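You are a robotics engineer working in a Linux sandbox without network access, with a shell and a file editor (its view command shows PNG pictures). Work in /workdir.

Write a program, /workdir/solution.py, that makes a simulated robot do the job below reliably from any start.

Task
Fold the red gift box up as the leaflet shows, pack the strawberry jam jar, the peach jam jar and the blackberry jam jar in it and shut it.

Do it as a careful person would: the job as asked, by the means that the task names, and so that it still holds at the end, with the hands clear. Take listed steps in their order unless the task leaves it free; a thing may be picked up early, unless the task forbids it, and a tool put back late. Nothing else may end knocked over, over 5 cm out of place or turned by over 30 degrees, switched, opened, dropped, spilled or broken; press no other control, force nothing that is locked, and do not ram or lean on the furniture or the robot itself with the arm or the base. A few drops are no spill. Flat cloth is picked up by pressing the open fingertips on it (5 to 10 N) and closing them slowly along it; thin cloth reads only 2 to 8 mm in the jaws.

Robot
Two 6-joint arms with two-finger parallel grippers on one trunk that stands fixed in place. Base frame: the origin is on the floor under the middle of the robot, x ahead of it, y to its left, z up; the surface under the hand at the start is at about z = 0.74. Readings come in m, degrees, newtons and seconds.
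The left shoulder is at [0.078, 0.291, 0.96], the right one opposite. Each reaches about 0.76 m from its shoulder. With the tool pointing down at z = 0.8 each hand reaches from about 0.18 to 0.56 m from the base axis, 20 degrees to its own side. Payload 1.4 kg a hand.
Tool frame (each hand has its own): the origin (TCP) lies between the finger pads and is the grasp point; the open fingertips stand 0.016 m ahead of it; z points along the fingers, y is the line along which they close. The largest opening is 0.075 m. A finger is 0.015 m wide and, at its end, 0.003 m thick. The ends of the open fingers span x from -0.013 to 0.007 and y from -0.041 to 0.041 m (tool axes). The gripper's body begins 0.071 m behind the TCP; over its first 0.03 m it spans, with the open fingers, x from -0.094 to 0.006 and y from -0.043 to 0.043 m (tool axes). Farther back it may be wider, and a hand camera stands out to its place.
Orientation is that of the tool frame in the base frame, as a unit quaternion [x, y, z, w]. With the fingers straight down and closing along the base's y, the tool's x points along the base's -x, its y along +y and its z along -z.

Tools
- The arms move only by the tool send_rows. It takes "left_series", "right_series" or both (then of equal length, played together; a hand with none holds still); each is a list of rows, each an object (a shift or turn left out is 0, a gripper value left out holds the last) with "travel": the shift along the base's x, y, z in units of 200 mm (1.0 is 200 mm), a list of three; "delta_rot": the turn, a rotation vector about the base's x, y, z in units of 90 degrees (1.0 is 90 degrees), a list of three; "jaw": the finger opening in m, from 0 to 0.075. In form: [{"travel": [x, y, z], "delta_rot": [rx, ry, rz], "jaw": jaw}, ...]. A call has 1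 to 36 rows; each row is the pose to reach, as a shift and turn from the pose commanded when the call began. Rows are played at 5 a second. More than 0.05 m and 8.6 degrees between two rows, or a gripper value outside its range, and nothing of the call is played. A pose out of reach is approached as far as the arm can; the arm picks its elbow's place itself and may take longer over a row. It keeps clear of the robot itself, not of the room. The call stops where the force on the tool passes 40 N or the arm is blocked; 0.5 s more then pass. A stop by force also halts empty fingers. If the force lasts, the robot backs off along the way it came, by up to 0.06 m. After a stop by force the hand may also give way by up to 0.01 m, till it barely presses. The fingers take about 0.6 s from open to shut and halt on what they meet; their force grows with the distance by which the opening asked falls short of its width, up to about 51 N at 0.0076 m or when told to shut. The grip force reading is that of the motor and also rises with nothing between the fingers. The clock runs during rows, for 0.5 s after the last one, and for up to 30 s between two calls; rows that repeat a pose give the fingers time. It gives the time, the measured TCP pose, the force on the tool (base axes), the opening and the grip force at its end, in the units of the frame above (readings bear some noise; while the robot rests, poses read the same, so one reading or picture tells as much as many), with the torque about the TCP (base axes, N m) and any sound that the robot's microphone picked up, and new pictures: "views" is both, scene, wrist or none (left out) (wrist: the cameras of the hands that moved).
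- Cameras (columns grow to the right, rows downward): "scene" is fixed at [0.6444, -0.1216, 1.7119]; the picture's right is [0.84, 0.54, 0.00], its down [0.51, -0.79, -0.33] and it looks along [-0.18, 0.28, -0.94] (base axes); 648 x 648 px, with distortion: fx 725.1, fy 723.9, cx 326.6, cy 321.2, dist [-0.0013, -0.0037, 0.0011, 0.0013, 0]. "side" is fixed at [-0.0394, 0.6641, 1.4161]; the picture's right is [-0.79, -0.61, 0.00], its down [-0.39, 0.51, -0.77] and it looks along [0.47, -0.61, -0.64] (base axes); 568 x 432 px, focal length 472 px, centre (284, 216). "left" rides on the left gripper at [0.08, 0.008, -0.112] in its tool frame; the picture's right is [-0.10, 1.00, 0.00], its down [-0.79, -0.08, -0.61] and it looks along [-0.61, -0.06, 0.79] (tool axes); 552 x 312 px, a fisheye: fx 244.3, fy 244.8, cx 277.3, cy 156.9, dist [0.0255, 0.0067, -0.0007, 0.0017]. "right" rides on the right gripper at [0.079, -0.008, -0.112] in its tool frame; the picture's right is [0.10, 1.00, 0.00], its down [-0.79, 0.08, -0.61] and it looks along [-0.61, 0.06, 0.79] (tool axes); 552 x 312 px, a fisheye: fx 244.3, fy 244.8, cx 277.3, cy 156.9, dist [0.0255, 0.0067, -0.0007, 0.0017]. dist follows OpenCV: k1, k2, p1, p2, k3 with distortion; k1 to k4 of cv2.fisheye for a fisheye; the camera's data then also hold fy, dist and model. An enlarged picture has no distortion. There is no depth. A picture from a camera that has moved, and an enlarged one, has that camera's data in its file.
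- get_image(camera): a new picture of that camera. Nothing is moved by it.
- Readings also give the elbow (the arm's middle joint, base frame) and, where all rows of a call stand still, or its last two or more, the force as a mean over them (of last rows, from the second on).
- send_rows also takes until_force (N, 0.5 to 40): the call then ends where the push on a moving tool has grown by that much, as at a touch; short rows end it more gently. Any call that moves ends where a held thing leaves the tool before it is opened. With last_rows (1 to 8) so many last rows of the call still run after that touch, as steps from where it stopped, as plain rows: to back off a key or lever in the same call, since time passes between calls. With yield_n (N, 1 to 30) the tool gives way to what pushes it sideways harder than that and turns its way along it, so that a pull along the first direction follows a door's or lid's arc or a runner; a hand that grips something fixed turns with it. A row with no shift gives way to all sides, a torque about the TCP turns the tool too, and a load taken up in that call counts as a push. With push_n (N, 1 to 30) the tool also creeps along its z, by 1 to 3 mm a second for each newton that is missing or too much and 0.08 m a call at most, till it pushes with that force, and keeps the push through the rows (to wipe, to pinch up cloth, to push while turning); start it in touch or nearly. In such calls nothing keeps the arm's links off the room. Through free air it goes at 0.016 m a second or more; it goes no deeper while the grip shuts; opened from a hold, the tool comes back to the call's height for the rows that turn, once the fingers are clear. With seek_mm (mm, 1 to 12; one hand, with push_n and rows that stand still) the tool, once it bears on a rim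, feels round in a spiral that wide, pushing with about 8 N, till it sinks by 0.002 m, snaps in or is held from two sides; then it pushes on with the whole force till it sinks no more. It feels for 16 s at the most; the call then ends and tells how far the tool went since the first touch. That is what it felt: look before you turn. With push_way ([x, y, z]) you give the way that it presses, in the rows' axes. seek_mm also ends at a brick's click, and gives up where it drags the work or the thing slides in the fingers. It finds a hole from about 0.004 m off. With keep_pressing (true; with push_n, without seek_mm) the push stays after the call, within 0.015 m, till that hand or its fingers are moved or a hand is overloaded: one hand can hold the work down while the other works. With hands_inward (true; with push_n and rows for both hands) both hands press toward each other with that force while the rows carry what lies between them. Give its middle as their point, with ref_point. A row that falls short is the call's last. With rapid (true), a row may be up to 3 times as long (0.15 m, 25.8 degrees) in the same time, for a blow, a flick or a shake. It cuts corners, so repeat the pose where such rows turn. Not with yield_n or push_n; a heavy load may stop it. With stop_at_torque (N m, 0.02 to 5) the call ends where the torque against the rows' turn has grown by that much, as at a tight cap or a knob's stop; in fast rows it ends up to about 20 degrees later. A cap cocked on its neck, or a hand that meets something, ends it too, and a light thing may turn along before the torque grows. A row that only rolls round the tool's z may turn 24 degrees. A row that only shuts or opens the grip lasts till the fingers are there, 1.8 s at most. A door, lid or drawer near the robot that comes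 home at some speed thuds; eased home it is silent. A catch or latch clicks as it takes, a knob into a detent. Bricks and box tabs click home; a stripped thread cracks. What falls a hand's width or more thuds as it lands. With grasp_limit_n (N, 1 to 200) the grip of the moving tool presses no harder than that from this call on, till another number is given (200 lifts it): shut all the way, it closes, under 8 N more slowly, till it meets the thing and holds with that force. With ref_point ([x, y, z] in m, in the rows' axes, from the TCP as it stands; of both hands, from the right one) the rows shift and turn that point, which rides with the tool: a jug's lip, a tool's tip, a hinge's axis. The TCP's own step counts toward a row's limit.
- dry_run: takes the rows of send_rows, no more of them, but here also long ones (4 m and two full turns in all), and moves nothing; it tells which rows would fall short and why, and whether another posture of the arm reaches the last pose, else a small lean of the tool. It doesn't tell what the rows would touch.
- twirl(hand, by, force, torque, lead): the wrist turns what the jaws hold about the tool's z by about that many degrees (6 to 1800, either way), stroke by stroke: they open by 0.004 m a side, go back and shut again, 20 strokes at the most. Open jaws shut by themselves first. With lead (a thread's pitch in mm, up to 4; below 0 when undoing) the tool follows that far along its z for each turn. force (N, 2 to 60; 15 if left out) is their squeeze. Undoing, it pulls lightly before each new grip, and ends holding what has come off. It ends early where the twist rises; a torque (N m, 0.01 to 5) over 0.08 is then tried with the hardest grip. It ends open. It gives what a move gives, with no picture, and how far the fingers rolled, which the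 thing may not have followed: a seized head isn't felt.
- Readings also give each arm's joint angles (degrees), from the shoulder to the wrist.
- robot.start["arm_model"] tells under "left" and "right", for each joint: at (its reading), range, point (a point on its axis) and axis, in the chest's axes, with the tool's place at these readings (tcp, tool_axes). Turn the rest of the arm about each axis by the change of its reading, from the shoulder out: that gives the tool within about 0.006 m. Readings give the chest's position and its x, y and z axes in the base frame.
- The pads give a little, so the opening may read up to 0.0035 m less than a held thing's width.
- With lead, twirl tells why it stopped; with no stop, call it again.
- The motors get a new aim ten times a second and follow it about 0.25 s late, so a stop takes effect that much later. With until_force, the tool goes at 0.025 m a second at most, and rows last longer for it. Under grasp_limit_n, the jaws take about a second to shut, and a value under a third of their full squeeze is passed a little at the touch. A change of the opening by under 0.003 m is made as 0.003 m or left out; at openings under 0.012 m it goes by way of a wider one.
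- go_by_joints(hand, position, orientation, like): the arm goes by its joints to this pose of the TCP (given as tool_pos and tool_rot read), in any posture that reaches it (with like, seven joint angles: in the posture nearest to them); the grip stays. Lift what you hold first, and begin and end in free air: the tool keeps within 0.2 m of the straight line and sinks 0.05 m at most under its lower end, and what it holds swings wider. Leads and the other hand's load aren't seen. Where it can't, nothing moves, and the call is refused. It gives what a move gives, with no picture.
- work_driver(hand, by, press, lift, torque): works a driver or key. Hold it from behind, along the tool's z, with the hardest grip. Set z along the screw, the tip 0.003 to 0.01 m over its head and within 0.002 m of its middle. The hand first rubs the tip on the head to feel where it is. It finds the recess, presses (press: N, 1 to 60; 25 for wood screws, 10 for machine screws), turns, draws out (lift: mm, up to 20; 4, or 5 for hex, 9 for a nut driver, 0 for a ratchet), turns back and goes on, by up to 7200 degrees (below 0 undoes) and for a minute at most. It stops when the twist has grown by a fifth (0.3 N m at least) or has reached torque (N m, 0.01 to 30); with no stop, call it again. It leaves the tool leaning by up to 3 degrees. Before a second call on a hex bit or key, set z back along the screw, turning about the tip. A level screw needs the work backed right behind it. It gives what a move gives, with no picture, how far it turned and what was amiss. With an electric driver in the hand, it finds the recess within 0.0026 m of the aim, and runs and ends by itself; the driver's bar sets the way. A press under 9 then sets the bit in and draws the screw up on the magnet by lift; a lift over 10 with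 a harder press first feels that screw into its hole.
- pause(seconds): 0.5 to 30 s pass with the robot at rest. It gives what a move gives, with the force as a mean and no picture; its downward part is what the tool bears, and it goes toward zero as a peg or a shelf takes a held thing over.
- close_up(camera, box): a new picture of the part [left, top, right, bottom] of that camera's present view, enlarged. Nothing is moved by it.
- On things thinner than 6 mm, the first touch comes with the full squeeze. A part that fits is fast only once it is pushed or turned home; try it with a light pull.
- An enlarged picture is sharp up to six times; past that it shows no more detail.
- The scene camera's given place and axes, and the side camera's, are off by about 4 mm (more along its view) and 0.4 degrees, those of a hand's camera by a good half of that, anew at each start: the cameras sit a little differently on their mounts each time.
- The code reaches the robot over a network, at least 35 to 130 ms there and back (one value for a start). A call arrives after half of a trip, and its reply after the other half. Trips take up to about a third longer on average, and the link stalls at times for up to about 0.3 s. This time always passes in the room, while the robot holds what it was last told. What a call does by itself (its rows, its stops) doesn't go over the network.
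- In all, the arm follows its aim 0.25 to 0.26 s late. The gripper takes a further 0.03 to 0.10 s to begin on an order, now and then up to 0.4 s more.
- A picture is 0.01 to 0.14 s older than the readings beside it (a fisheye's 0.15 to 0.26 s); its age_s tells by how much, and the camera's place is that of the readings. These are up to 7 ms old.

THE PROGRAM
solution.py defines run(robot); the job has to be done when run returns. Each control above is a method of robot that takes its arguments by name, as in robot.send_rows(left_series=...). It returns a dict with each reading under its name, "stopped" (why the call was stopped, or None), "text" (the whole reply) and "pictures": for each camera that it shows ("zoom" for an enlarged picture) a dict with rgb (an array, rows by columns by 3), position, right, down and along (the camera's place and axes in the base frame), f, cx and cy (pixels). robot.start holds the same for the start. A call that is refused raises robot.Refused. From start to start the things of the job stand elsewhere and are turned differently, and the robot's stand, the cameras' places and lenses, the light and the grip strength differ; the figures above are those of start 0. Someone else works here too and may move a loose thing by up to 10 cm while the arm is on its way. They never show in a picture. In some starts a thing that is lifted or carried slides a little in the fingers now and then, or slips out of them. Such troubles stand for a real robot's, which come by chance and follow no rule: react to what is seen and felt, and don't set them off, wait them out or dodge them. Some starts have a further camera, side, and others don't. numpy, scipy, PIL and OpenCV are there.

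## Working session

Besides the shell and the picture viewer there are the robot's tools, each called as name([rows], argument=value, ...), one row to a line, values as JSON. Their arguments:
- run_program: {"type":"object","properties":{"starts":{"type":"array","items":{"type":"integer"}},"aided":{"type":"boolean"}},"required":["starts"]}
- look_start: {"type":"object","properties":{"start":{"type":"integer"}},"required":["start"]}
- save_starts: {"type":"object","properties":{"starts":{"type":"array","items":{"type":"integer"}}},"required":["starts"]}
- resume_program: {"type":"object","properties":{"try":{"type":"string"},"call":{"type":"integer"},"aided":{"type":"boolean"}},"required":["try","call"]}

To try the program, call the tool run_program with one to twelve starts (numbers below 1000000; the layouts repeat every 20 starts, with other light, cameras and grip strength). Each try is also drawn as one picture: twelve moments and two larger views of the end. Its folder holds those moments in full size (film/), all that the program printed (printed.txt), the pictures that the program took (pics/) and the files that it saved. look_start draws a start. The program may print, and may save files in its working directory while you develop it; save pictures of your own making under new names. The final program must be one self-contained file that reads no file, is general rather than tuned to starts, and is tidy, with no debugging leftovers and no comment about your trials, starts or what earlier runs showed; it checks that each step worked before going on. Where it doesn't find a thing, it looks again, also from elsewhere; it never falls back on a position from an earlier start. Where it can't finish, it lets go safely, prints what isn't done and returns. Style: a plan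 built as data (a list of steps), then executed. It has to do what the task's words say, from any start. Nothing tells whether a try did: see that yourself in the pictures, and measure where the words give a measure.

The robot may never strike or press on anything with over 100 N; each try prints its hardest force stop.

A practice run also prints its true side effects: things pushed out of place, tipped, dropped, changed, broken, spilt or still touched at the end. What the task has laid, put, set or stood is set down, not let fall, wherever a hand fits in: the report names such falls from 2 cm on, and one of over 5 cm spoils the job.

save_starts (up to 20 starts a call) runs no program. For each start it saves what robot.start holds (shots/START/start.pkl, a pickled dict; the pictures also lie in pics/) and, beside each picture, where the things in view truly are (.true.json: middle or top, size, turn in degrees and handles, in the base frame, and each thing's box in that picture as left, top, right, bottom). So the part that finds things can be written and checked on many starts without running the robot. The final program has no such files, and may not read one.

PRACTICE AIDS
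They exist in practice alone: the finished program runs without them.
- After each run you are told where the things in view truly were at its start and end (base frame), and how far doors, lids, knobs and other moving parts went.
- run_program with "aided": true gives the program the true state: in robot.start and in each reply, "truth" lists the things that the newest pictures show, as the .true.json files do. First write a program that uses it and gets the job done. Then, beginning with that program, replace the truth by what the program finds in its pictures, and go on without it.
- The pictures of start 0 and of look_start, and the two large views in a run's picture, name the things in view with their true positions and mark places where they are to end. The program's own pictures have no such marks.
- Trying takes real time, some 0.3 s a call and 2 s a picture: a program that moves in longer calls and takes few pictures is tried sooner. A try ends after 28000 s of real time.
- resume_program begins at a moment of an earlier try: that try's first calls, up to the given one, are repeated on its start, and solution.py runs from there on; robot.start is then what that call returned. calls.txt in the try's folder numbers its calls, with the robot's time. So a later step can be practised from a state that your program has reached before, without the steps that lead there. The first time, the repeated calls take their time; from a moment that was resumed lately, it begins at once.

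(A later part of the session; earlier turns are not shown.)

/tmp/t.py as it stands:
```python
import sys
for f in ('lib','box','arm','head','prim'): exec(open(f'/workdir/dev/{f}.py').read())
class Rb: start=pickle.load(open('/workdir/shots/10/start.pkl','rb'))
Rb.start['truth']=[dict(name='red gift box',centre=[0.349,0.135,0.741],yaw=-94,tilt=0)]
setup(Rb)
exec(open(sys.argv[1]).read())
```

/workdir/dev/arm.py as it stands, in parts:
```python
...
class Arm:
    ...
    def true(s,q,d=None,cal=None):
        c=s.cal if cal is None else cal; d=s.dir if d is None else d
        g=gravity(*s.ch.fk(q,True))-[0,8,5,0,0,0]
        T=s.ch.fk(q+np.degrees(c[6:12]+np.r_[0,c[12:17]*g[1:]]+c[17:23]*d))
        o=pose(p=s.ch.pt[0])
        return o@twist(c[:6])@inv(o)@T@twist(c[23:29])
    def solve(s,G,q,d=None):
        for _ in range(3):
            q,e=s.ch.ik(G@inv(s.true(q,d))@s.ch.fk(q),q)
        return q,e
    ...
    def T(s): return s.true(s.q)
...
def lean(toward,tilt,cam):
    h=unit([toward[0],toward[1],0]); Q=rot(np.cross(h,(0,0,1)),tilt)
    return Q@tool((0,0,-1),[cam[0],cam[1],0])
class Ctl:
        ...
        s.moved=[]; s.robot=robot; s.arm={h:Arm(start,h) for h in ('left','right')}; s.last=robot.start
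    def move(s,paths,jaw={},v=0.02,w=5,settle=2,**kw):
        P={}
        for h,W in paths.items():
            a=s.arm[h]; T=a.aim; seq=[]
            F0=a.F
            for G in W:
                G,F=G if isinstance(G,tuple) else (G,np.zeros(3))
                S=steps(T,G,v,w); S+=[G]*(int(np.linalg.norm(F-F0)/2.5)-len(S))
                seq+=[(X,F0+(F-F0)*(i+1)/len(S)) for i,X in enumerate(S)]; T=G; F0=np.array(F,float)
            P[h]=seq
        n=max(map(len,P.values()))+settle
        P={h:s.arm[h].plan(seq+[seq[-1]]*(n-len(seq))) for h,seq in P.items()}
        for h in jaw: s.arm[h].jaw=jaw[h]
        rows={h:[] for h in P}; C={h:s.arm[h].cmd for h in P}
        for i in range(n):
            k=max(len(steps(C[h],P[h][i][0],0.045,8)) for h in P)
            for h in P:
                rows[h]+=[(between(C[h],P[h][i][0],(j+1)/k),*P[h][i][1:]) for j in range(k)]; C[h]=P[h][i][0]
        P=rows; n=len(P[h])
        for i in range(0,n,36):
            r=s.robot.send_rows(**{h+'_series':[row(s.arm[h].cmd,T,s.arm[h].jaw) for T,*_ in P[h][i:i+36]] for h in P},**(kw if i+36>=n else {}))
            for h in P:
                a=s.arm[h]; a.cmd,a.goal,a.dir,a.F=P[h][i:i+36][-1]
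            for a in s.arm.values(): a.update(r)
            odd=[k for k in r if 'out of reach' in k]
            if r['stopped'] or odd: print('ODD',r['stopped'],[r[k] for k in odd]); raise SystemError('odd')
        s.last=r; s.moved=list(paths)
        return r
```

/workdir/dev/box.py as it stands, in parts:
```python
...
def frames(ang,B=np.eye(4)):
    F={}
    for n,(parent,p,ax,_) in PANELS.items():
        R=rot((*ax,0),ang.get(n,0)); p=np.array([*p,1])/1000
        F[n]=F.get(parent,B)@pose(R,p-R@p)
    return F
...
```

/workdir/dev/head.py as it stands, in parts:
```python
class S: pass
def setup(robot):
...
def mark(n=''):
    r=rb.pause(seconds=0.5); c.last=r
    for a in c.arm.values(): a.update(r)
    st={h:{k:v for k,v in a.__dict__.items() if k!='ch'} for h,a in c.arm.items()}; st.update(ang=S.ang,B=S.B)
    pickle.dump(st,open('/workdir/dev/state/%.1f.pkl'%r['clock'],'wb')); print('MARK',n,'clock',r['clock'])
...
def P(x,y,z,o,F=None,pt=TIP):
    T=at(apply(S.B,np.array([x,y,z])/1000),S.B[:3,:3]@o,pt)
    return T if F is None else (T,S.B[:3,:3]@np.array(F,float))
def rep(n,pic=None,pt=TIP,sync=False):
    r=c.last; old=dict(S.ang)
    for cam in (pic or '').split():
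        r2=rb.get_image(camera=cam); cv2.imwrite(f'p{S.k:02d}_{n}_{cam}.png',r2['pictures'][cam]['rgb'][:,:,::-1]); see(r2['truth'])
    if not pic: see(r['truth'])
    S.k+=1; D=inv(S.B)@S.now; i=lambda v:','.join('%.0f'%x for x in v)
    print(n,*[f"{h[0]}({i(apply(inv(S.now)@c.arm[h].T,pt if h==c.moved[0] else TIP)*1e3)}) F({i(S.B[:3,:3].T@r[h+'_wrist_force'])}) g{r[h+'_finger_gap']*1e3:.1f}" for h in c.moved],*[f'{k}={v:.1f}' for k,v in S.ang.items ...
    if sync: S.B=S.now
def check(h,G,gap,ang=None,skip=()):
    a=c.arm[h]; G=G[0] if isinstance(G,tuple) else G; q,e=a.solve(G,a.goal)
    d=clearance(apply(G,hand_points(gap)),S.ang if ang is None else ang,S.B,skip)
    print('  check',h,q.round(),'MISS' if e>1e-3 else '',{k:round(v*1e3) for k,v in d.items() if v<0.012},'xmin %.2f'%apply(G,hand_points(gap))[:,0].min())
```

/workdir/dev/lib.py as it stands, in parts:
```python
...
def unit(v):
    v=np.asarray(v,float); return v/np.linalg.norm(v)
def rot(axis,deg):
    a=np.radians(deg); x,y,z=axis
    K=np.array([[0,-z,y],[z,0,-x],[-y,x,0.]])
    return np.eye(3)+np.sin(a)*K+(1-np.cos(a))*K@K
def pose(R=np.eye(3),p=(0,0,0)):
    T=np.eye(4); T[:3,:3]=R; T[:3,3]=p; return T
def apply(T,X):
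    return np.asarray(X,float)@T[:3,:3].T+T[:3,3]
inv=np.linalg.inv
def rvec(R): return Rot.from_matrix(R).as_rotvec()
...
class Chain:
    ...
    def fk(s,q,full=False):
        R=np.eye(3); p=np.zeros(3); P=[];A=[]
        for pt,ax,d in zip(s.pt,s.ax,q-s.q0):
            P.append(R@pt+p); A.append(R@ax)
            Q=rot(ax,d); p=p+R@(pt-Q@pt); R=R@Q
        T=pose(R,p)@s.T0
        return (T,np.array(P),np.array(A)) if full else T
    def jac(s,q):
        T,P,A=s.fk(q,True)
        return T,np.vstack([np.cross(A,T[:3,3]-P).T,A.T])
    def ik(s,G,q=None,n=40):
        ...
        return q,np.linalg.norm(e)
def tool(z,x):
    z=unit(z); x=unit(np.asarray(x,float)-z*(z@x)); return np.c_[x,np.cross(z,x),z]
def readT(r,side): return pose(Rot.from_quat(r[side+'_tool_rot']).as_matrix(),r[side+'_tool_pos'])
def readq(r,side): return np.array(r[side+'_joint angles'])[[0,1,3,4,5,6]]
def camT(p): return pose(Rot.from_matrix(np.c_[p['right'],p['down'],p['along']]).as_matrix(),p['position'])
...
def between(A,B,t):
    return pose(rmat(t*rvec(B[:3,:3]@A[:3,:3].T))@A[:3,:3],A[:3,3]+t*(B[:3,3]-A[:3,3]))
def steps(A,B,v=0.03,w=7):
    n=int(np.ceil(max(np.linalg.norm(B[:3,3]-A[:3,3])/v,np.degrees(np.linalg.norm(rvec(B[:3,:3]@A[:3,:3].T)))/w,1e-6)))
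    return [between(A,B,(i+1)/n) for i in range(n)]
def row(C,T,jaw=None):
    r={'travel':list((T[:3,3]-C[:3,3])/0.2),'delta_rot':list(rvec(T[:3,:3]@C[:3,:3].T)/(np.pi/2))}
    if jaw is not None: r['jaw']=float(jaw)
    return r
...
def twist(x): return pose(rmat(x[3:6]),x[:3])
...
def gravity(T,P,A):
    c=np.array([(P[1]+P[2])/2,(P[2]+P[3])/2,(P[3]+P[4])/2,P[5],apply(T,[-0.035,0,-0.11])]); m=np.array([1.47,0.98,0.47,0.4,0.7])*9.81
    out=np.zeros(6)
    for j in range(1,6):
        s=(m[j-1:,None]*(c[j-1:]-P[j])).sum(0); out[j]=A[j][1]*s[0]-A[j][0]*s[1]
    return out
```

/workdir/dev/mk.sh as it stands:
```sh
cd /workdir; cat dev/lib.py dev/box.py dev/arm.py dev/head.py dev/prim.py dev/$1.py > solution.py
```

run_program(starts=[10], aided=true)

```text
start 10: the program ran to its end; ended at 28 s after 12 calls; force stops 0; side effects: gift left side is still touched; picture: runs/020_start10/film.png
truly, at the start (base frame, m): red gift box middle [0.349, 0.135, 0.741], turned -94.0 degrees; strawberry jam jar middle [0.284, -0.252, 0.761], turned -77.0 degrees; red gift box inside top [0.353, 0.135, 0.743], turned -94.0 degrees; peach jam jar middle [0.357, -0.235, 0.761], turned -77.0 degrees; blackberry jam jar middle [0.43, -0.218, 0.761], turned -77.0 degrees; tasting jar tray middle [0.357, -0.235, 0.746], turned -77.0 degrees; red gift box front wall middle [0.274, 0.14, 0.741], turned to 0.0 degrees (shut 90.0, open 0.0); red gift box right front ear middle [0.268, 0.033, 0.741], turned to -0.0 degrees (shut 90.0, open 0.0); red gift box right outer wall middle [0.341, 0.015, 0.741], turned to -0.0 degrees (shut 90.0, open 0.0); red gift box right inner wall middle [0.336, -0.049, 0.741], turned to -0.0 degrees (shut 90.0, open 0.0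); red gift box back wall middle [0.425, 0.13, 0.741], turned to -0.0 degrees (shut 90.0, open 0.0); red gift box right wall top middle [0.338, -0.017, 0.741], turned to -0.0 degrees (shut 90.0, open 0.0); red gift box right back ear middle [0.415, 0.022, 0.741], turned to 0.0 degrees (shut 90.0, open 0.0); red gift box left front ear middle [0.283, 0.247, 0.741], turned to -0.0 degrees (shut 90.0, open 0.0); red gift box left outer wall middle [0.358, 0.255, 0.741], turned to -0.0 degrees (shut 90.0, open 0.0); red gift box left back ear middle [0.43, 0.237, 0.741], turned to 0.0 degrees (shut 90.0, open 0.0)
truly, at the end (base frame, m): red gift box middle [0.344, 0.15, 0.742], turned -93.0 degrees; strawberry jam jar middle [0.284, -0.252, 0.761], turned -77.0 degrees; red gift box inside top [0.348, 0.15, 0.743], turned -93.0 degrees; peach jam jar middle [0.357, -0.235, 0.761], turned -77.0 degrees; blackberry jam jar middle [0.43, -0.218, 0.761], turned -77.0 degrees; red gift box left outer wall middle [0.35, 0.27, 0.741], turned to -0.0 degrees (shut 90.0, open 0.0); red gift box left wall top middle [0.352, 0.302, 0.741], turned to 0.1 degrees (shut 90.0, open 0.0); red gift box left back ear middle [0.423, 0.254, 0.743], turned to 0.0 degrees (shut 90.0, open 0.0); red gift box left inner wall middle [0.353, 0.334, 0.742], turned to -0.0 degrees (shut 90.0, open 0.0); red gift box left front ear middle [0.276, 0.261, 0.742], turned to 0.3 degrees (shut 90.0, open 0.0); red gift box left lid wing middle [0.498, 0.243, 0.745], turned to 0.1 degrees (shut 90.0, open 0.0); red gift box back wall middle [0.42, 0.146, 0.743], turned to 2.2 degrees (shut 90.0, open 0.0); red gift box lid middle [0.493, 0.142, 0.745], turned to -0.1 degrees (shut 90.0, open 0.0);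 red gift box front wall middle [0.269, 0.154, 0.742], turned to -0.0 degrees (shut 90.0, open 0.0); tasting jar tray middle [0.357, -0.235, 0.746], turned -77.0 degrees; red gift box tuck flap middle [0.563, 0.139, 0.748], turned to -0.0 degrees (shut 90.0, open 0.0)
truly, parts that move: red gift box front wall turns from 90 (shut) to 0 (open) degrees: 0 at the start, 0 to 0 on the way, -0 at the end; red gift box right front ear turns from 90 (shut) to 0 (open) degrees: -0 at the start, -0 to -0 on the way, -0 at the end; red gift box right outer wall turns from 90 (shut) to 0 (open) degrees: -0 at the start, -0 to -0 on the way, -0 at the end; red gift box right inner wall turns from 90 (shut) to 0 (open) degrees: -0 at the start, -0 to -0 on the way, -0 at the end; red gift box back wall turns from 90 (shut) to 0 (open) degrees: -0 at the start, -0 to 2.2 on the way, 2.2 at the end; red gift box right wall top turns from 90 (shut) to 0 (open) degrees: -0 at the start, -0 to -0 on the way, -0 at the end; red gift box right back ear turns from 90 (shut) to 0 (open) degrees: 0 at the start, 0 to 0 on the way, 0 at the end; red gift box left front ear turns from 90 (shut) to 0 (open) degrees: -0 at the start, -0 to 0.3 on the way, 0.3 at the end
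press l(-103,38,1) F(-1,1,18) g65.0 box -0,0,0,2,0 
squeeze l(-102,39,1) F(-1,-0,20) g62.0 box -0,0,0,2,0 
roll30 l(-104,25,-4) F(2,2,7) g36.6 back=1.7 box -0,1,0,2,0 
roll45 l(-104,10,-18) F(1,1,8) g0.0 box -1,2,-1,1,0 
roll54 l(-104,11,-22) F(1,2,10) g0.0 box -1,2,-1,1,0 
pic l(-104,11,-22) F(1,2,10) g0.0 box -1,2,-1,1,0 
open l(-103,38,6) F(2,2,6) g65.7 box -2,1,-1,1,0 
off l(-136,30,7) F(1,-2,-4) g66.0 box -15,-6,1,2,0 
MARK  clock 28.4
```

```bash
cd /workdir; cat > dev/prim.py <<'E'
def fpt(o,d,gap,out=0):
    """tool point at the tip of the finger that lies toward box direction d"""
    return np.array([0,np.sign(o[:,1]@[d[0],d[1],0])*(gap/2+out),0.016])
def local(h,pt,panel):
    return (apply(inv(frames(S.ang,S.now)[panel])@c.arm[h].T,pt)*1e3).round(1)
def Q(h,xy,out,cam,gap,roll,panel,squeeze=10,press=14,w=3):
    """finger 1's pad at xy; finger 2 toward out"""
    a=c.arm[h]; o=lambda ln:lean(out,ln,cam); inn=-np.array(out); pt=fpt(o(0),inn,gap); Fz=(0,0,-press)
    l0=-np.degrees(0.002/gap)
    c.move({h:[P(*xy,8,o(l0),pt=pt)]},jaw={h:gap},v=0.02)
    c.move({h:[P(*xy,2,o(l0),pt=pt),P(*xy,2,o(l0),Fz,pt)]},v=0.003); rep('press',pt=pt)
    c.move({h:[P(*xy,2,o(l0),Fz,pt)]},jaw={h:0},settle=6,grasp_limit_n=squeeze)
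    pt=fpt(o(0),inn,c.last[h+'_finger_gap']); rep('squeeze',pt=pt); xy=apply(inv(S.B)@a.T,pt)[:2]*1e3
    for r in roll:
        g=c.last[h+'_finger_gap']
        c.move({h:[P(*xy,2+2.5*np.sin(np.radians(r)),o(r),Fz,pt)]},w=w); rep(f'roll{r}',pt=pt)
        print('    f2',local(h,fpt(o(0),out,c.last[h+'_finger_gap']),panel),c.last[h+'_grasp_force'])
        if c.last[h+'_finger_gap']<g-0.008: break
    pt=fpt(o(0),inn,0.075)
    c.move({h:[P(*xy,6,o(r),pt=pt)]},jaw={h:0.075},settle=4,v=0.003); rep('open',pt=pt,sync=True)
    return o,pt,xy
E
cat > dev/e8.py <<'E'
def run(robot):
    setup(robot)
    o=lean((0,1),0,(1,0))
    c.move({'left':[P(-101,70,80,o)]},jaw={'left':0.065},v=0.03)
    o,pt,xy=Q('left',(-100,41),(0,1),(1,0),0.065,(2,5,10,15,20,25,30,40,50),'ear_bL')
    c.move({'left':[P(-100,40,80,o(20),pt=pt),P(-25,-60,80,lean((0,-1),0,(-1,0)))]},v=0.02)
    for roll in ((20,),(28,),(28,)):
        Q('left',(-25,-39),(0,-1),(-1,0),0.072,roll,'front')
    mark()
E
sh dev/mk.sh e8
```

```text
(no output)
```

run_program(starts=[10], aided=true)

```text
start 10: the program crashed; ended at 21 s after 10 calls; force stops 0; side effects: none; picture: runs/021_start10/film.png
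truly, at the start (base frame, m): red gift box middle [0.349, 0.135, 0.741], turned -94.0 degrees; strawberry jam jar middle [0.284, -0.252, 0.761], turned -77.0 degrees; red gift box inside top [0.353, 0.135, 0.743], turned -94.0 degrees; peach jam jar middle [0.357, -0.235, 0.761], turned -77.0 degrees; blackberry jam jar middle [0.43, -0.218, 0.761], turned -77.0 degrees; tasting jar tray middle [0.357, -0.235, 0.746], turned -77.0 degrees; red gift box front wall middle [0.274, 0.14, 0.741], turned to 0.0 degrees (shut 90.0, open 0.0); red gift box right front ear middle [0.268, 0.033, 0.741], turned to -0.0 degrees (shut 90.0, open 0.0); red gift box right outer wall middle [0.341, 0.015, 0.741], turned to -0.0 degrees (shut 90.0, open 0.0); red gift box right inner wall middle [0.336, -0.049, 0.741], turned to -0.0 degrees (shut 90.0, open 0.0); red gift box back wall middle [0.425, 0.13, 0.741], turned to -0.0 degrees (shut 90.0, open 0.0); red gift box right wall top middle [0.338, -0.017, 0.741], turned to -0.0 degrees (shut 90.0, open 0.0); red gift box right back ear middle [0.415, 0.022, 0.741], turned to 0.0 degrees (shut 90.0, open 0.0); red gift box left front ear middle [0.283, 0.247, 0.741], turned to -0.0 degrees (shut 90.0, open 0.0); red gift box left outer wall middle [0.358, 0.255, 0.741], turned to -0.0 degrees (shut 90.0, open 0.0); red gift box left back ear middle [0.43, 0.237, 0.741], turned to 0.0 degrees (shut 90.0, open 0.0)
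truly, at the end (base frame, m): red gift box middle [0.344, 0.135, 0.745], turned -93.0 degrees; strawberry jam jar middle [0.284, -0.252, 0.761], turned -77.0 degrees; red gift box inside top [0.348, 0.135, 0.746], turned -93.0 degrees; peach jam jar middle [0.357, -0.235, 0.761], turned -77.0 degrees; blackberry jam jar middle [0.43, -0.218, 0.761], turned -77.0 degrees; red gift box left back ear middle [0.423, 0.239, 0.742], turned to 0.3 degrees (shut 90.0, open 0.0); red gift box left outer wall middle [0.349, 0.255, 0.745], turned to 0.0 degrees (shut 90.0, open 0.0); red gift box left lid wing middle [0.497, 0.228, 0.742], turned to 0.1 degrees (shut 90.0, open 0.0); red gift box left wall top middle [0.351, 0.287, 0.745], turned to 0.1 degrees (shut 90.0, open 0.0); red gift box back wall middle [0.419, 0.132, 0.742], turned to 4.7 degrees (shut 90.0, open 0.0); red gift box left inner wall middle [0.353, 0.319, 0.745], turned to 0.0 degrees (shut 90.0, open 0.0); red gift box lid middle [0.493, 0.128, 0.742], turned to -1.0 degrees (shut 90.0, open 0.0); red gift box left front ear middle [0.275, 0.246, 0.75], turned to 0.3 degrees (shut 90.0, open 0.0); red gift box tuck flap middle [0.563, 0.124, 0.742], turned to -0.0 degrees (shut 90.0, open 0.0); red gift box front wall middle [0.269, 0.139, 0.75], turned to 0.1 degrees (shut 90.0, open 0.0); red gift box right back ear middle [0.412, 0.024, 0.742], turned to -0.0 degrees (shut 90.0, open 0.0)
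truly, parts that move: red gift box front wall turns from 90 (shut) to 0 (open) degrees: 0 at the start, 0 to 0.1 on the way, 0.1 at the end; red gift box right front ear turns from 90 (shut) to 0 (open) degrees: -0 at the start, -0 to -0 on the way, -0 at the end; red gift box right outer wall turns from 90 (shut) to 0 (open) degrees: -0 at the start, -0 to -0 on the way, -0 at the end; red gift box right inner wall turns from 90 (shut) to 0 (open) degrees: -0 at the start, -0 to -0 on the way, -0 at the end; red gift box back wall turns from 90 (shut) to 0 (open) degrees: -0 at the start, -0 to 19.6 on the way, 4.7 at the end; red gift box right wall top turns from 90 (shut) to 0 (open) degrees: -0 at the start, -0 to -0 on the way, -0 at the end; red gift box right back ear turns from 90 (shut) to 0 (open) degrees: 0 at the start, 0 to 0 on the way, -0 at the end; red gift box left front ear turns from 90 (shut) to 0 (open) degrees: -0 at the start, -0 to 0.3 on the way, 0.3 at the end
press l(-101,38,1) F(-0,-1,19) g65.0 box -0,0,0,2,0 
squeeze l(-101,39,1) F(1,-1,20) g62.4 box -0,0,0,2,0 
roll2 l(-101,38,2) F(1,4,12) g62.4 back=5.6 box -0,0,0,2,0 
    f2 [-101.4  100.4   -1.5] 13.4
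roll5 l(-101,38,2) F(0,5,12) g62.0 back=8.6 ear_bL=2.1 box -0,0,0,2,0 
    f2 [-101.4  100.    -1.7] 11.4
roll10 l(-102,37,2) F(1,4,11) g61.7 back=14.0 ear_bL=5.0 box -0,0,0,2,0 
    f2 [-101.5   99.6   -1.7] 9.6
roll15 l(-102,36,2) F(2,5,12) g61.4 back=19.6 ear_bL=7.1 box -0,0,0,2,0 
    f2 [-101.3   98.7   -1.7] 8.0
roll20 l(-103,30,-1) F(-0,3,9) g42.6 back=4.2 ear_bL=0.3 lid=-1.1 box -1,-2,-1,2,0 
    f2 [-103.4   80.3   13.3] 0.0
open l(-101,42,5) F(-1,-1,-3) g74.6 back=4.7 box 0,-5,1,5,4 
IK miss left 0.016311121600106504 [  8.9459   8.3977 132.6555  22.2846  94.7606 118.    ]
Traceback (most recent call last):
  File "solution.py", line 284, in run
    c.move({'left':[P(-100,40,80,o(20),pt=pt),P(-25,-60,80,lean((0,-1),0,(-1,0)))]},v=0.02)
    ~~~~~~^^^^^^^^^^^^^^^^^^^^^^^^^^^^^^^^^^^^^^^^^^^^^^^^^^^^^^^^^^^^^^^^^^^^^^^^^^^^^^^^^
  File "solution.py", line 206, in move
    P={h:s.arm[h].plan(seq+[seq[-1]]*(n-len(seq))) for h,seq in P.items()}
         ~~~~~~~~~~~~~^^^^^^^^^^^^^^^^^^^^^^^^^^^^
  File "solution.py", line 176, in plan
    if e>1e-3: print('IK miss',s.side,e,n); raise SystemError('ik')
                                            ^^^^^^^^^^^^^^^^^^^^^^^
SystemError: ik
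```

```bash
cd /workdir; python3 - <<'E'
s=open('dev/lib.py').read()
s=s.replace("def tool(z,x):",'''    def posture(s,G):
        """closed-form joint angles for a tool pose; None out of reach"""
        up=np.array([0,0,1.]); n0=s.ax[1]; r0=np.cross(n0,up)
        W0=s.pt[5]+s.ax[5]*((s.pt[4]-s.pt[5])@s.ax[5]); W=apply(G@inv(s.T0),W0); z=G[:3,:3]@s.T0[:3,:3].T@s.ax[5]
        plane=lambda v,r:complex(v@r,-v[2])
        r=unit((W-s.pt[0])*[1,1,0]); n=np.cross(up,r)
        a,b,w=(plane(v,r0) for v in (s.pt[2]-s.pt[1],s.pt[3]-s.pt[2],W0-s.pt[3]))
        hand=plane(z,r)/abs(plane(z,r))*abs(w); D=plane(W-s.pt[0],r)-plane(s.pt[1]-s.pt[0],r0)-hand
        k=(abs(a)**2+abs(D)**2-abs(b)**2)/(2*abs(a)*abs(D))
        if abs(k)>=1: return None
        A=D/abs(D)*abs(a)*np.exp(-1j*np.arccos(k)); t=np.angle([A/a,(D-A)/b,hand/w])
        d=np.degrees([np.arctan2(r@n0,r@r0),t[0],t[1]-t[0],t[2]-t[1],np.arcsin(s.ax[5]@n0)-np.arcsin(np.clip(z@n,-1,1)),0])
        X=s.fk(s.q0+d)[:3,:3].T@G[:3,:3]; d[5]=np.degrees(np.arctan2(X[1,0],X[0,0]))
        mid=s.lim.mean(1); return (s.q0+d-mid+180)%360-180+mid
    def margin(s,q): return -99 if q is None else min((q-s.lim[:,0]).min(),(s.lim[:,1]-q).min())
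def tool(z,x):''')
open('dev/lib.py','w').write(s)
s=open('dev/arm.py').read()
s=s.replace("    def move(s,paths",'''    def travel(s,h,G,jaw={},**kw):
        a=s.arm[h]; q=a.ch.posture(G); assert a.ch.margin(q)>0,q
        q=a.solve(G,q)[0]; n=int(abs(q-a.goal).max()/5)+1
        return s.move({h:[a.true(a.goal+(q-a.goal)*(i+1)/n) for i in range(n-1)]+[G]},jaw,v=0.04,w=7.5,**kw)
    def move(s,paths''')
open('dev/arm.py','w').write(s)
s=open('dev/head.py').read()
s=s.replace("q,e=a.solve(G,a.goal)","q=a.ch.posture(G); e=a.ch.margin(q)<0").replace("q.round()","q is not None and q.round()")
open('dev/head.py','w').write(s)
E
cat > /tmp/c.py <<'E'
rng=np.random.default_rng(0)
for a in (L,R):
  for i in range(4):
    q=rng.uniform([-60,0,30,-80,20,-110],[60,90,160,80,160,110]); print((a.ch.posture(a.ch.fk(q))-q).round(2))
E
python3 /tmp/t.py /tmp/c.py
cat > dev/e8.py <<'E'
def run(robot):
    setup(robot)
    c.travel('left',P(-101,70,80,lean((0,1),0,(1,0))),{'left':0.065})
    o,pt,xy=Q('left',(-100,43),(0,1),(1,0),0.063,(10,20,30,40,50),'ear_bL',17,25)
    c.move({'left':[P(-140,30,40,o(40),pt=pt),P(-200,20,80,o(20),pt=pt)]},v=0.02); rep('off','scene')
    c.travel('left',P(-60,-80,80,lean((0,-1),0,(-1,0))))
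    for roll in ((20,),(28,),(28,)):
        Q('left',(-25,-42),(0,-1),(-1,0),0.07,roll,'front',17,25)
    mark()
E
sh dev/mk.sh e8
```

```text
Traceback (most recent call last):
  File "/tmp/t.py", line 6, in <module>
    exec(open(sys.argv[1]).read())
    ~~~~^^^^^^^^^^^^^^^^^^^^^^^^^^
  File "<string>", line 4, in <module>
TypeError: unsupported operand type(s) for -: 'NoneType' and 'float'
```

run_program(starts=[10], aided=true)

```text
start 10: the program crashed; ended at 0 s after 0 calls; force stops 0; side effects: none; picture: runs/022_start10/film.png
truly, at the start (base frame, m): red gift box middle [0.349, 0.135, 0.741], turned -94.0 degrees; strawberry jam jar middle [0.284, -0.252, 0.761], turned -77.0 degrees; red gift box inside top [0.353, 0.135, 0.743], turned -94.0 degrees; peach jam jar middle [0.357, -0.235, 0.761], turned -77.0 degrees; blackberry jam jar middle [0.43, -0.218, 0.761], turned -77.0 degrees; tasting jar tray middle [0.357, -0.235, 0.746], turned -77.0 degrees; red gift box front wall middle [0.274, 0.14, 0.741], turned to 0.0 degrees (shut 90.0, open 0.0); red gift box right front ear middle [0.268, 0.033, 0.741], turned to -0.0 degrees (shut 90.0, open 0.0); red gift box right outer wall middle [0.341, 0.015, 0.741], turned to -0.0 degrees (shut 90.0, open 0.0); red gift box right inner wall middle [0.336, -0.049, 0.741], turned to -0.0 degrees (shut 90.0, open 0.0); red gift box back wall middle [0.425, 0.13, 0.741], turned to -0.0 degrees (shut 90.0, open 0.0); red gift box right wall top middle [0.338, -0.017, 0.741], turned to -0.0 degrees (shut 90.0, open 0.0); red gift box right back ear middle [0.415, 0.022, 0.741], turned to 0.0 degrees (shut 90.0, open 0.0); red gift box left front ear middle [0.283, 0.247,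 0.741], turned to -0.0 degrees (shut 90.0, open 0.0); red gift box left outer wall middle [0.358, 0.255, 0.741], turned to -0.0 degrees (shut 90.0, open 0.0); red gift box left back ear middle [0.43, 0.237, 0.741], turned to 0.0 degrees (shut 90.0, open 0.0)
truly, at the end (base frame, m): red gift box middle [0.349, 0.135, 0.741], turned -94.0 degrees; strawberry jam jar middle [0.284, -0.252, 0.761], turned -77.0 degrees; red gift box inside top [0.353, 0.135, 0.743], turned -94.0 degrees; peach jam jar middle [0.357, -0.235, 0.761], turned -77.0 degrees; blackberry jam jar middle [0.43, -0.218, 0.761], turned -77.0 degrees; tasting jar tray middle [0.357, -0.235, 0.746], turned -77.0 degrees; red gift box front wall middle [0.274, 0.14, 0.741], turned to 0.0 degrees (shut 90.0, open 0.0); red gift box right front ear middle [0.268, 0.033, 0.741], turned to -0.0 degrees (shut 90.0, open 0.0); red gift box right outer wall middle [0.341, 0.015, 0.741], turned to -0.0 degrees (shut 90.0, open 0.0); red gift box right inner wall middle [0.336, -0.049, 0.741], turned to -0.0 degrees (shut 90.0, open 0.0); red gift box back wall middle [0.425, 0.13, 0.741], turned to -0.0 degrees (shut 90.0, open 0.0); red gift box right wall top middle [0.338, -0.017, 0.741], turned to -0.0 degrees (shut 90.0, open 0.0); red gift box right back ear middle [0.415, 0.022, 0.741], turned to 0.0 degrees (shut 90.0, open 0.0); red gift box left front ear middle [0.283, 0.247, 0.741], turned to -0.0 degrees (shut 90.0, open 0.0); red gift box left outer wall middle [0.358, 0.255, 0.741], turned to -0.0 degrees (shut 90.0, open 0.0); red gift box left back ear middle [0.43, 0.237, 0.741], turned to 0.0 degrees (shut 90.0, open 0.0)
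truly, parts that move: red gift box front wall turns from 90 (shut) to 0 (open) degrees: 0 at the start, 0 to 0 on the way, 0 at the end; red gift box right front ear turns from 90 (shut) to 0 (open) degrees: -0 at the start, -0 to -0 on the way, -0 at the end; red gift box right outer wall turns from 90 (shut) to 0 (open) degrees: -0 at the start, -0 to -0 on the way, -0 at the end; red gift box right inner wall turns from 90 (shut) to 0 (open) degrees: -0 at the start, -0 to -0 on the way, -0 at the end; red gift box back wall turns from 90 (shut) to 0 (open) degrees: -0 at the start, -0 to -0 on the way, -0 at the end; red gift box right wall top turns from 90 (shut) to 0 (open) degrees: -0 at the start, -0 to -0 on the way, -0 at the end; red gift box right back ear turns from 90 (shut) to 0 (open) degrees: 0 at the start, 0 to 0 on the way, 0 at the end; red gift box left front ear turns from 90 (shut) to 0 (open) degrees: -0 at the start, -0 to -0 on the way, -0 at the end
Traceback (most recent call last):
  File "solution.py", line 300, in run
    c.travel('left',P(-101,70,80,lean((0,1),0,(1,0))),{'left':0.065})
    ~~~~~~~~^^^^^^^^^^^^^^^^^^^^^^^^^^^^^^^^^^^^^^^^^^^^^^^^^^^^^^^^^
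  File "solution.py", line 211, in travel
    a=s.arm[h]; q=a.ch.posture(G); assert a.ch.margin(q)>0,q
                                          ^^^^^^^^^^^^^^^^
AssertionError: [  61.2914   49.4265  108.0602 -157.5033   89.9986   31.0826]
```

```bash
cd /workdir; python3 - <<'E'
s=open('dev/lib.py').read()
s=s.replace("up=np.array([0,0,1.]); n0=s.ax[1]; r0=np.cross(n0,up)","up=np.array([0,0,1.]); r0=np.cross(s.ax[1],up); r0*=np.sign(r0@(s.pt[3]-s.pt[0])); n0=np.cross(up,r0); z0=s.T0[:3,2]")
s=s.replace("z=G[:3,:3]@s.T0[:3,:3].T@s.ax[5]","z=G[:3,2]")
s=s.replace("np.arcsin(s.ax[5]@n0)-np","np.arcsin(z0@n0)-np")
s=s.replace("        X=s.fk(s.q0+d)[:3,:3].T@G[:3,:3]; d[5]=np.degrees(np.arctan2(X[1,0],X[0,0]))","        sign=np.sign((s.ax*[up,n0,n0,n0,np.cross(W0-s.pt[3],n0)*-1,z0]).sum(1)); d*=sign\n        X=s.fk(s.q0+d)[:3,:3].T@G[:3,:3]; d[5]=sign[5]*np.degrees(np.arctan2(X[1,0],X[0,0]))")
open('dev/lib.py','w').write(s)
E
cat > /tmp/c.py <<'E'
rng=np.random.default_rng(0)
for a in (L,R):
  print(a.ch.ax)
  for i in range(4):
    q=rng.uniform([-60,0,30,-80,20,-110],[60,90,160,80,160,110]); p=a.ch.posture(a.ch.fk(q)); print(p is not None and (p-q).round(2))
E
python3 /tmp/t.py /tmp/c.py
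```

```text
[[ 0.      0.     -1.    ]
 [ 0.5387  0.8425  0.    ]
 [ 0.5387  0.8425  0.    ]
 [ 0.5387  0.8425  0.    ]
 [ 0.8425 -0.5387  0.0051]
 [-0.0049  0.0017  1.    ]]
[ 0.    0.01 -0.02 -0.01  0.   -0.01]
[ 0.   -0.    0.   -0.01 -0.   -0.01]
[ 0.    0.    0.   -0.03 -0.   -0.02]
[ 0.    0.01 -0.02 -0.01  0.   -0.01]
[[ 0.      0.      1.    ]
 [-0.2887  0.9574  0.    ]
 [-0.2887  0.9574  0.    ]
 [-0.2887  0.9574  0.    ]
 [-0.9574 -0.2887 -0.0051]
 [ 0.0013  0.0133 -0.9999]]
[ 0.01 -0.   -0.    0.   -0.01 -0.  ]
[ 0. -0.  0. -0. -0.  0.]
[ 0.01 -0.    0.    0.   -0.    0.01]
[ 0.    0.    0.01 -0.01  0.    0.  ]
```

```bash
cd /workdir; sh dev/mk.sh e8
cat > dev/dry.py <<'E'
# offline dry run of solution.py: ideal robot, catches IK and python errors.  usage: dry.py [clock]
import sys,os,pickle,numpy as np,io,contextlib
os.chdir('/tmp'); G={}; exec(open('/workdir/solution.py').read(),G)
st=pickle.load(open('/workdir/shots/10/start.pkl','rb')); st['truth']=[dict(name='red gift box',centre=[0.349,0.135,0.741],yaw=-94,tilt=0)]
if len(sys.argv)>1: st['clock']=float(sys.argv[1])
from scipy.spatial.transform import Rotation as Rot
class Rb:
    start=st; Refused=Exception; n=0
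    def r(s):
        r=dict(st,stopped=None,clock=-1.0,truth=[])
        if not hasattr(G['S'],'now'): G['S'].now=G['S'].B; G['S'].z=(0,0)
        for h,a in G['c'].arm.items():
            T=a.ch.fk(a.goal); r[h+'_tool_pos']=T[:3,3]; r[h+'_tool_rot']=Rot.from_matrix(T[:3,:3]).as_quat(); r[h+'_joint angles']=np.insert(a.goal,2,0)
            if a.jaw>0: s.__dict__[h]=a.jaw
            r[h+'_finger_gap']=max(a.jaw,s.__dict__.get(h,0)-0.004 if s.__dict__.get(h,0)>0.055 else 0.002)
        return r
    def send_rows(s,**k): s.n+=1; return s.r()
    def pause(s,**k): return s.r()
    def get_image(s,camera): return dict(pictures={camera:st['pictures'][camera]},truth=[])
G['Arm'].update=lambda s,r:setattr(s,'q',s.goal)
o=io.StringIO(); rb=Rb()
try:
    with contextlib.redirect_stdout(o): G['run'](rb)
    print('dry ok, calls',rb.n); print('\n'.join(l for l in o.getvalue().split('\n') if 'check' in l))
except BaseException as e:
    import traceback; print('\n'.join(o.getvalue().split('\n')[-4:])); print(traceback.format_exc()[-500:])
E
python3 dev/dry.py
```

```text
dry ok, calls 27
```

run_program(starts=[10], aided=true)

```text
start 10: the program crashed; ended at 23 s after 7 calls; force stops 0; side effects: gift left back ear is still touched; gift left side is still touched; picture: runs/023_start10/film.png
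truly, at the start (base frame, m): red gift box middle [0.349, 0.135, 0.741], turned -94.0 degrees; strawberry jam jar middle [0.284, -0.252, 0.761], turned -77.0 degrees; red gift box inside top [0.353, 0.135, 0.743], turned -94.0 degrees; peach jam jar middle [0.357, -0.235, 0.761], turned -77.0 degrees; blackberry jam jar middle [0.43, -0.218, 0.761], turned -77.0 degrees; tasting jar tray middle [0.357, -0.235, 0.746], turned -77.0 degrees; red gift box front wall middle [0.274, 0.14, 0.741], turned to 0.0 degrees (shut 90.0, open 0.0); red gift box right front ear middle [0.268, 0.033, 0.741], turned to -0.0 degrees (shut 90.0, open 0.0); red gift box right outer wall middle [0.341, 0.015, 0.741], turned to -0.0 degrees (shut 90.0, open 0.0); red gift box right inner wall middle [0.336, -0.049, 0.741], turned to -0.0 degrees (shut 90.0, open 0.0); red gift box back wall middle [0.425, 0.13, 0.741], turned to -0.0 degrees (shut 90.0, open 0.0); red gift box right wall top middle [0.338, -0.017, 0.741], turned to -0.0 degrees (shut 90.0, open 0.0); red gift box right back ear middle [0.415, 0.022, 0.741], turned to 0.0 degrees (shut 90.0, open 0.0); red gift box left front ear middle [0.283, 0.247, 0.741], turned to -0.0 degrees (shut 90.0, open 0.0); red gift box left outer wall middle [0.358, 0.255, 0.741], turned to -0.0 degrees (shut 90.0, open 0.0); red gift box left back ear middle [0.43, 0.237, 0.741], turned to 0.0 degrees (shut 90.0, open 0.0)
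truly, at the end (base frame, m): red gift box middle [0.346, 0.136, 0.742], turned -94.0 degrees; strawberry jam jar middle [0.284, -0.252, 0.761], turned -77.0 degrees; red gift box inside top [0.35, 0.136, 0.744], turned -94.0 degrees; peach jam jar middle [0.357, -0.235, 0.761], turned -77.0 degrees; blackberry jam jar middle [0.43, -0.218, 0.761], turned -77.0 degrees; red gift box left back ear middle [0.422, 0.239, 0.756], turned to 2.2 degrees (shut 90.0, open 0.0); red gift box left outer wall middle [0.353, 0.256, 0.741], turned to 0.5 degrees (shut 90.0, open 0.0); red gift box left lid wing middle [0.486, 0.228, 0.795], turned to 0.4 degrees (shut 90.0, open 0.0); red gift box left wall top middle [0.356, 0.288, 0.741], turned to 0.2 degrees (shut 90.0, open 0.0); red gift box back wall middle [0.417, 0.132, 0.757], turned to 31.3 degrees (shut 90.0, open 0.0); red gift box left inner wall middle [0.357, 0.32, 0.742], turned to 0.0 degrees (shut 90.0, open 0.0); red gift box lid middle [0.48, 0.128, 0.796], turned to -0.1 degrees (shut 90.0, open 0.0); red gift box left front ear middle [0.279, 0.248, 0.742], turned to 1.1 degrees (shut 90.0, open 0.0); red gift box front wall middle [0.271, 0.141, 0.742], turned to -0.0 degrees (shut 90.0, open 0.0); red gift box tuck flap middle [0.54, 0.125, 0.832], turned to -0.0 degrees (shut 90.0, open 0.0); red gift box right back ear middle [0.409, 0.025, 0.757], turned to 0.0 degrees (shut 90.0, open 0.0)
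truly, parts that move: red gift box front wall turns from 90 (shut) to 0 (open) degrees: 0 at the start, 0 to 0 on the way, -0 at the end; red gift box right front ear turns from 90 (shut) to 0 (open) degrees: -0 at the start, -0 to -0 on the way, -0 at the end; red gift box right outer wall turns from 90 (shut) to 0 (open) degrees: -0 at the start, -0 to -0 on the way, -0 at the end; red gift box right inner wall turns from 90 (shut) to 0 (open) degrees: -0 at the start, -0 to -0 on the way, -0 at the end; red gift box back wall turns from 90 (shut) to 0 (open) degrees: -0 at the start, -0 to 31.3 on the way, 31.3 at the end; red gift box right wall top turns from 90 (shut) to 0 (open) degrees: -0 at the start, -0 to -0 on the way, -0 at the end; red gift box right back ear turns from 90 (shut) to 0 (open) degrees: 0 at the start, 0 to 0 on the way, 0 at the end; red gift box left front ear turns from 90 (shut) to 0 (open) degrees: -0 at the start, -0 to 1.2 on the way, 1.1 at the end
press l(-100,38,-1) F(1,1,28) g62.0 outerL=0.5 ear_bL=0.5 box -0,0,0,2,0 
squeeze l(-100,39,-0) F(2,2,29) g58.7 box -0,0,0,2,1 
roll10 l(-100,36,-0) F(0,5,20) g58.1 back=14.6 ear_bL=1.7 box -0,0,0,3,1 
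    f2 [-101.1   93.9   -3. ] 14.5
roll20 l(-101,38,-2) F(1,7,15) g51.5 back=22.7 ear_bL=3.1 box 0,-1,0,3,1 
    f2 [-102.1   92.5   -1.9] 11.6
ODD stopped in row 6 (left hand): the arm was blocked; the commanded pose is now the measured one []
Traceback (most recent call last):
  File "solution.py", line 302, in run
    o,pt,xy=Q('left',(-100,43),(0,1),(1,0),0.063,(10,20,30,40,50),'ear_bL',17,25)
            ~^^^^^^^^^^^^^^^^^^^^^^^^^^^^^^^^^^^^^^^^^^^^^^^^^^^^^^^^^^^^^^^^^^^^
  File "solution.py", line 293, in Q
    c.move({h:[P(*xy,2+2.5*np.sin(np.radians(r)),o(r),Fz,pt)]},w=w); rep(f'roll{r}',pt=pt)
    ~~~~~~^^^^^^^^^^^^^^^^^^^^^^^^^^^^^^^^^^^^^^^^^^^^^^^^^^^^^^^^^
  File "solution.py", line 240, in move
    if r['stopped'] or odd: print('ODD',r['stopped'],[r[k] for k in odd]); raise SystemError('odd')
                                                                           ^^^^^^^^^^^^^^^^^^^^^^^^
SystemError: odd
```

```bash
cd /workdir; python3 -c "
import pickle,numpy as np; np.set_printoptions(precision=2,suppress=True,linewidth=200)
c=pickle.load(open('dev/cal10.pkl','rb'))
for h in c: x=c[h]; print(h,x[:3]*1e3,np.degrees(x[3:6]),'off',np.degrees(x[6:12]),'flex',np.degrees(x[12:17]),'back',np.degrees(x[17:23]),x[23:26]*1e3,np.degrees(x[26:]))
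"
cat runs/023*/calls.txt
```

```text
left [-6.76 -3.45 -3.02] [-0.11 -1.23 -0.07] off [ 0.23  0.41  0.69 -2.21  1.19 -1.73] flex [0.07 0.02 0.15 0.42 0.04] back [-0.2  -0.05 -0.03 -0.01 -0.11 -0.04] [-1.95 -0.37 -1.83] [-0.32 -0.25  0.37]
right [ 7.05  0.93 -0.58] [-0.49 -0.8  -0.06] off [-0.19  0.62  0.47  0.81 -0.79 -1.69] flex [ 0.01  0.03  0.36  0.2  -0.02] back [-0.19 -0.05 -0.04 -0.01 -0.04 -0.02] [-0.49  0.25 -0.92] [-0.19 -0.06 -0.35]
1 3.6 s send_rows
2 5.5 s send_rows
3 9.1 s send_rows
4 16.0 s send_rows
5 17.8 s send_rows
6 19.9 s send_rows
7 22.8 s send_rows
```

```bash
cd /workdir; cat > dev/arm.py <<'E'
PRIOR=np.r_[[.008]*3,[.02]*3,[.035]*6,np.radians([.08,.1,.8,.8,.8]),np.radians([.15]*6),[.002]*3,[.015]*3]
KP=np.array([80,80,80,10,10,10.])
TIP=np.array([0,0,0.016]); FREE=np.zeros(6)
class Arm:
    def __init__(s,start,side):
        s.side=side; s.ch=Chain(start,side); s.cal=np.zeros(len(PRIOR)); s.cmd=readT(start,side); s.q=readq(start,side); s.dir=np.zeros(6)
        s.mount=inv(s.cmd)@camT(start['pictures'][side]); s.jaw=0.075; s.W=FREE; s.goal=s.q.copy(); s.bias=np.zeros(6)
    def true(s,q,d=None,cal=None,W=FREE):
        c=s.cal if cal is None else cal; d=s.dir if d is None else d
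        g=gravity(*s.ch.fk(q,True))-[0,8,5,0,0,0]
        if W.any(): g=g-s.ch.jac(q)[1].T@W
        T=s.ch.fk(q+np.degrees(c[6:12]+np.r_[0,c[12:17]*g[1:]]+c[17:23]*d))
        o=pose(p=s.ch.pt[0])
        return o@twist(c[:6])@inv(o)@T@twist(c[23:29])
    def solve(s,G,q,d=None,W=FREE):
        for _ in range(3):
            q,e=s.ch.ik(G@inv(s.true(q,d,W=W))@s.ch.fk(q),q)
        return q,e
    def band(s,q,tau=0):
        g=abs(gravity(*s.ch.fk(q,True))-tau)
        return np.array([.35,.1,.1,.43,.54,.68])+g*[0,.125,.185,.78,.9,.7]
    def command(s,q,d,W):
        tau=s.ch.jac(q)[1].T@W
        return s.ch.fk(q+d*s.band(q,tau)+s.bias+np.degrees(tau/KP))
    def plan(s,poses):
        q=s.goal; d=s.dir.copy(); out=[]
        for G,W in poses:
            n,e=s.solve(G,q,d,W)
            if e>1e-3: print('IK miss',s.side,e,n); raise SystemError('ik')
            d=np.clip(d+(n-q)/0.12,-1,1); q=n
            out.append((s.command(q,d,W),q,d,W))
        return out
    def update(s,r):
        s.q=s.ch.ik(readT(r,s.side),readq(r,s.side),4)[0]
    @property
    def T(s): return s.true(s.q,W=s.W)
    @property
    def aim(s): return s.true(s.goal,W=s.W)
def at(tip,R,pt=TIP): return pose(R,np.asarray(tip)-R@pt)
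def lean(toward,tilt,cam):
    h=unit([toward[0],toward[1],0]); Q=rot(np.cross(h,(0,0,1)),tilt)
    return Q@tool((0,0,-1),[cam[0],cam[1],0])
class Ctl:
    def __init__(s,robot,start):
        s.moved=[]; s.robot=robot; s.arm={h:Arm(start,h) for h in ('left','right')}; s.last=robot.start
    def travel(s,h,G,jaw={},**kw):
        a=s.arm[h]; q=a.ch.posture(G); assert a.ch.margin(q)>0,q
        q=a.solve(G,q)[0]; n=int(abs(q-a.goal).max()/5)+1; a.bias=np.zeros(6)
        return s.move({h:[a.true(a.goal+(q-a.goal)*(i+1)/n) for i in range(n-1)]+[G]},jaw,v=0.04,w=7.5,**kw)
    def servo(s,h,n=5,tol=0.0008):
        a=s.arm[h]
        for k in range(n):
            e=a.goal-a.q; D=inv(a.aim)@a.T
            if np.linalg.norm(apply(D,TIP)-TIP)<tol and np.linalg.norm(rvec(D[:3,:3]))<tol/0.12: break
            off=abs(e)>0.06; same=e*a.dir>0
            a.bias=np.clip(a.bias+e*(off&same),-1,1); a.dir=np.where(off,np.sign(e),a.dir)
            s.play({h:[(a.command(a.goal,a.dir,a.W),a.goal,a.dir,a.W)]*2})
    def move(s,paths,jaw={},v=0.02,w=5,settle=2,**kw):
        P={}
        for h,path in paths.items():
            a=s.arm[h]; T=a.aim; seq=[]; W0=a.W
            for G in path:
                G,W=G if isinstance(G,tuple) else (G,FREE)
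                S=steps(T,G,v,w); S+=[G]*(int(np.linalg.norm((W-W0)[:3])/2.5)-len(S))
                seq+=[(X,W0+(W-W0)*(i+1)/len(S)) for i,X in enumerate(S)]; T=G; W0=W
            P[h]=seq
        n=max(map(len,P.values()))+settle
        P={h:s.arm[h].plan(seq+[seq[-1]]*(n-len(seq))) for h,seq in P.items()}
        for h in jaw: s.arm[h].jaw=jaw[h]
        return s.play(P,**kw)
    def play(s,P,**kw):
        rows={h:[] for h in P}; C={h:s.arm[h].cmd for h in P}
        for now in zip(*P.values()):
            k=max(len(steps(C[h],x[0],0.045,8)) for h,x in zip(P,now))
            for h,x in zip(P,now):
                rows[h]+=[(between(C[h],x[0],(j+1)/k),*x[1:]) for j in range(k)]; C[h]=x[0]
        P=rows; n=len(P[h])
        for i in range(0,n,36):
            r=s.robot.send_rows(**{h+'_series':[row(s.arm[h].cmd,T,s.arm[h].jaw) for T,*_ in P[h][i:i+36]] for h in P},**kw)
            for h in P:
                a=s.arm[h]; a.cmd,a.goal,a.dir,a.W=P[h][i:i+36][-1]
            for a in s.arm.values(): a.update(r)
            odd=[k for k in r if 'out of reach' in k]
            if r['stopped'] or odd: print('ODD',r['stopped'],[r[k] for k in odd]); raise SystemError('odd')
        s.last=r; s.moved=list(P)
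        return r
E
python3 - <<'E'
s=open('/workdir/dev/head.py').read()
s=s.replace("return T if F is None else (T,S.B[:3,:3]@np.array(F,float))","if F is None: return T\n    F=S.B[:3,:3]@np.array(F,float); return T,np.r_[F,np.cross(T[:3,:3]@pt,F)]")
s+='''
def run(robot):
    setup(robot)
    try: main()
    except SystemError: print('ABORT')
'''
open('/workdir/dev/head.py','w').write(s)
E
cat > dev/prim.py <<'E'
def fpt(o,d,gap,out=0):
    """tool point at the tip of the finger that lies toward box direction d"""
    return np.array([0,np.sign(o[:,1]@[d[0],d[1],0])*(gap/2+out),0.016])
def local(h,pt,panel):
    return (apply(inv(frames(S.ang,S.now)[panel])@c.arm[h].T,pt)*1e3).round(1)
def Q(h,xy,out,cam,gap,roll,panel,squeeze=15,press=15,w=3,leave=True):
    """finger 1's pad at xy; finger 2 toward out"""
    a=c.arm[h]; o=lambda ln:lean(out,ln,cam); inn=-np.array(out); pt=fpt(o(0),inn,gap); Fz=(0,0,-press)
    l0=-np.degrees(0.002/gap)
    c.move({h:[P(*xy,6,o(l0),pt=pt)]},jaw={h:gap},v=0.02); c.servo(h); rep('hover',pt=pt)
    c.move({h:[P(*xy,2,o(l0),pt=pt),P(*xy,2,o(l0),Fz,pt*[1,0.3,1]) and (P(*xy,2,o(l0),pt=pt),P(*xy,2,o(l0),Fz,pt*[1,0.3,1])[1])]},v=0.002); rep('press',pt=pt)
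    c.move({h:[(a.aim,a.W)]},jaw={h:0},settle=6,grasp_limit_n=squeeze)
    pt=fpt(o(0),inn,c.last[h+'_finger_gap']); rep('squeeze',pt=pt); xy=apply(inv(S.B)@a.T,pt)[:2]*1e3
    for r in roll:
        g=c.last[h+'_finger_gap']
        c.move({h:[P(*xy,2+2.5*np.sin(np.radians(r)),o(r),Fz,pt)]},w=w); rep(f'roll{r}',pt=pt)
        print('    f2',local(h,fpt(o(0),out,c.last[h+'_finger_gap']),panel),c.last[h+'_grasp_force'])
        if c.last[h+'_finger_gap']<g-0.008: break
    pt=fpt(o(0),inn,0.075)
    c.move({h:[P(*xy,6,o(r),pt=pt)]},jaw={h:0.075},settle=4,v=0.003); rep('open',pt=pt,sync=True)
    return o,pt,xy
E
cat > dev/e8.py <<'E'
def main():
    c.travel('left',P(-101,70,80,lean((0,1),0,(1,0))),{'left':0.065})
    o,pt,xy=Q('left',(-100,43),(0,1),(1,0),0.063,(10,20,30,40,50),'ear_bL')
    c.move({'left':[P(-140,30,40,o(40),pt=pt),P(-200,20,80,o(20),pt=pt)]},v=0.02); rep('off','scene',sync=True)
    c.travel('left',P(-60,-80,80,lean((0,-1),0,(-1,0))))
    for roll in ((20,),(28,),(28,)):
        Q('left',(-25,-42),(0,-1),(-1,0),0.068,roll,'front')
    mark()
E
sh dev/mk.sh e8; python3 dev/dry.py
```

```text
dry ok, calls 27
```

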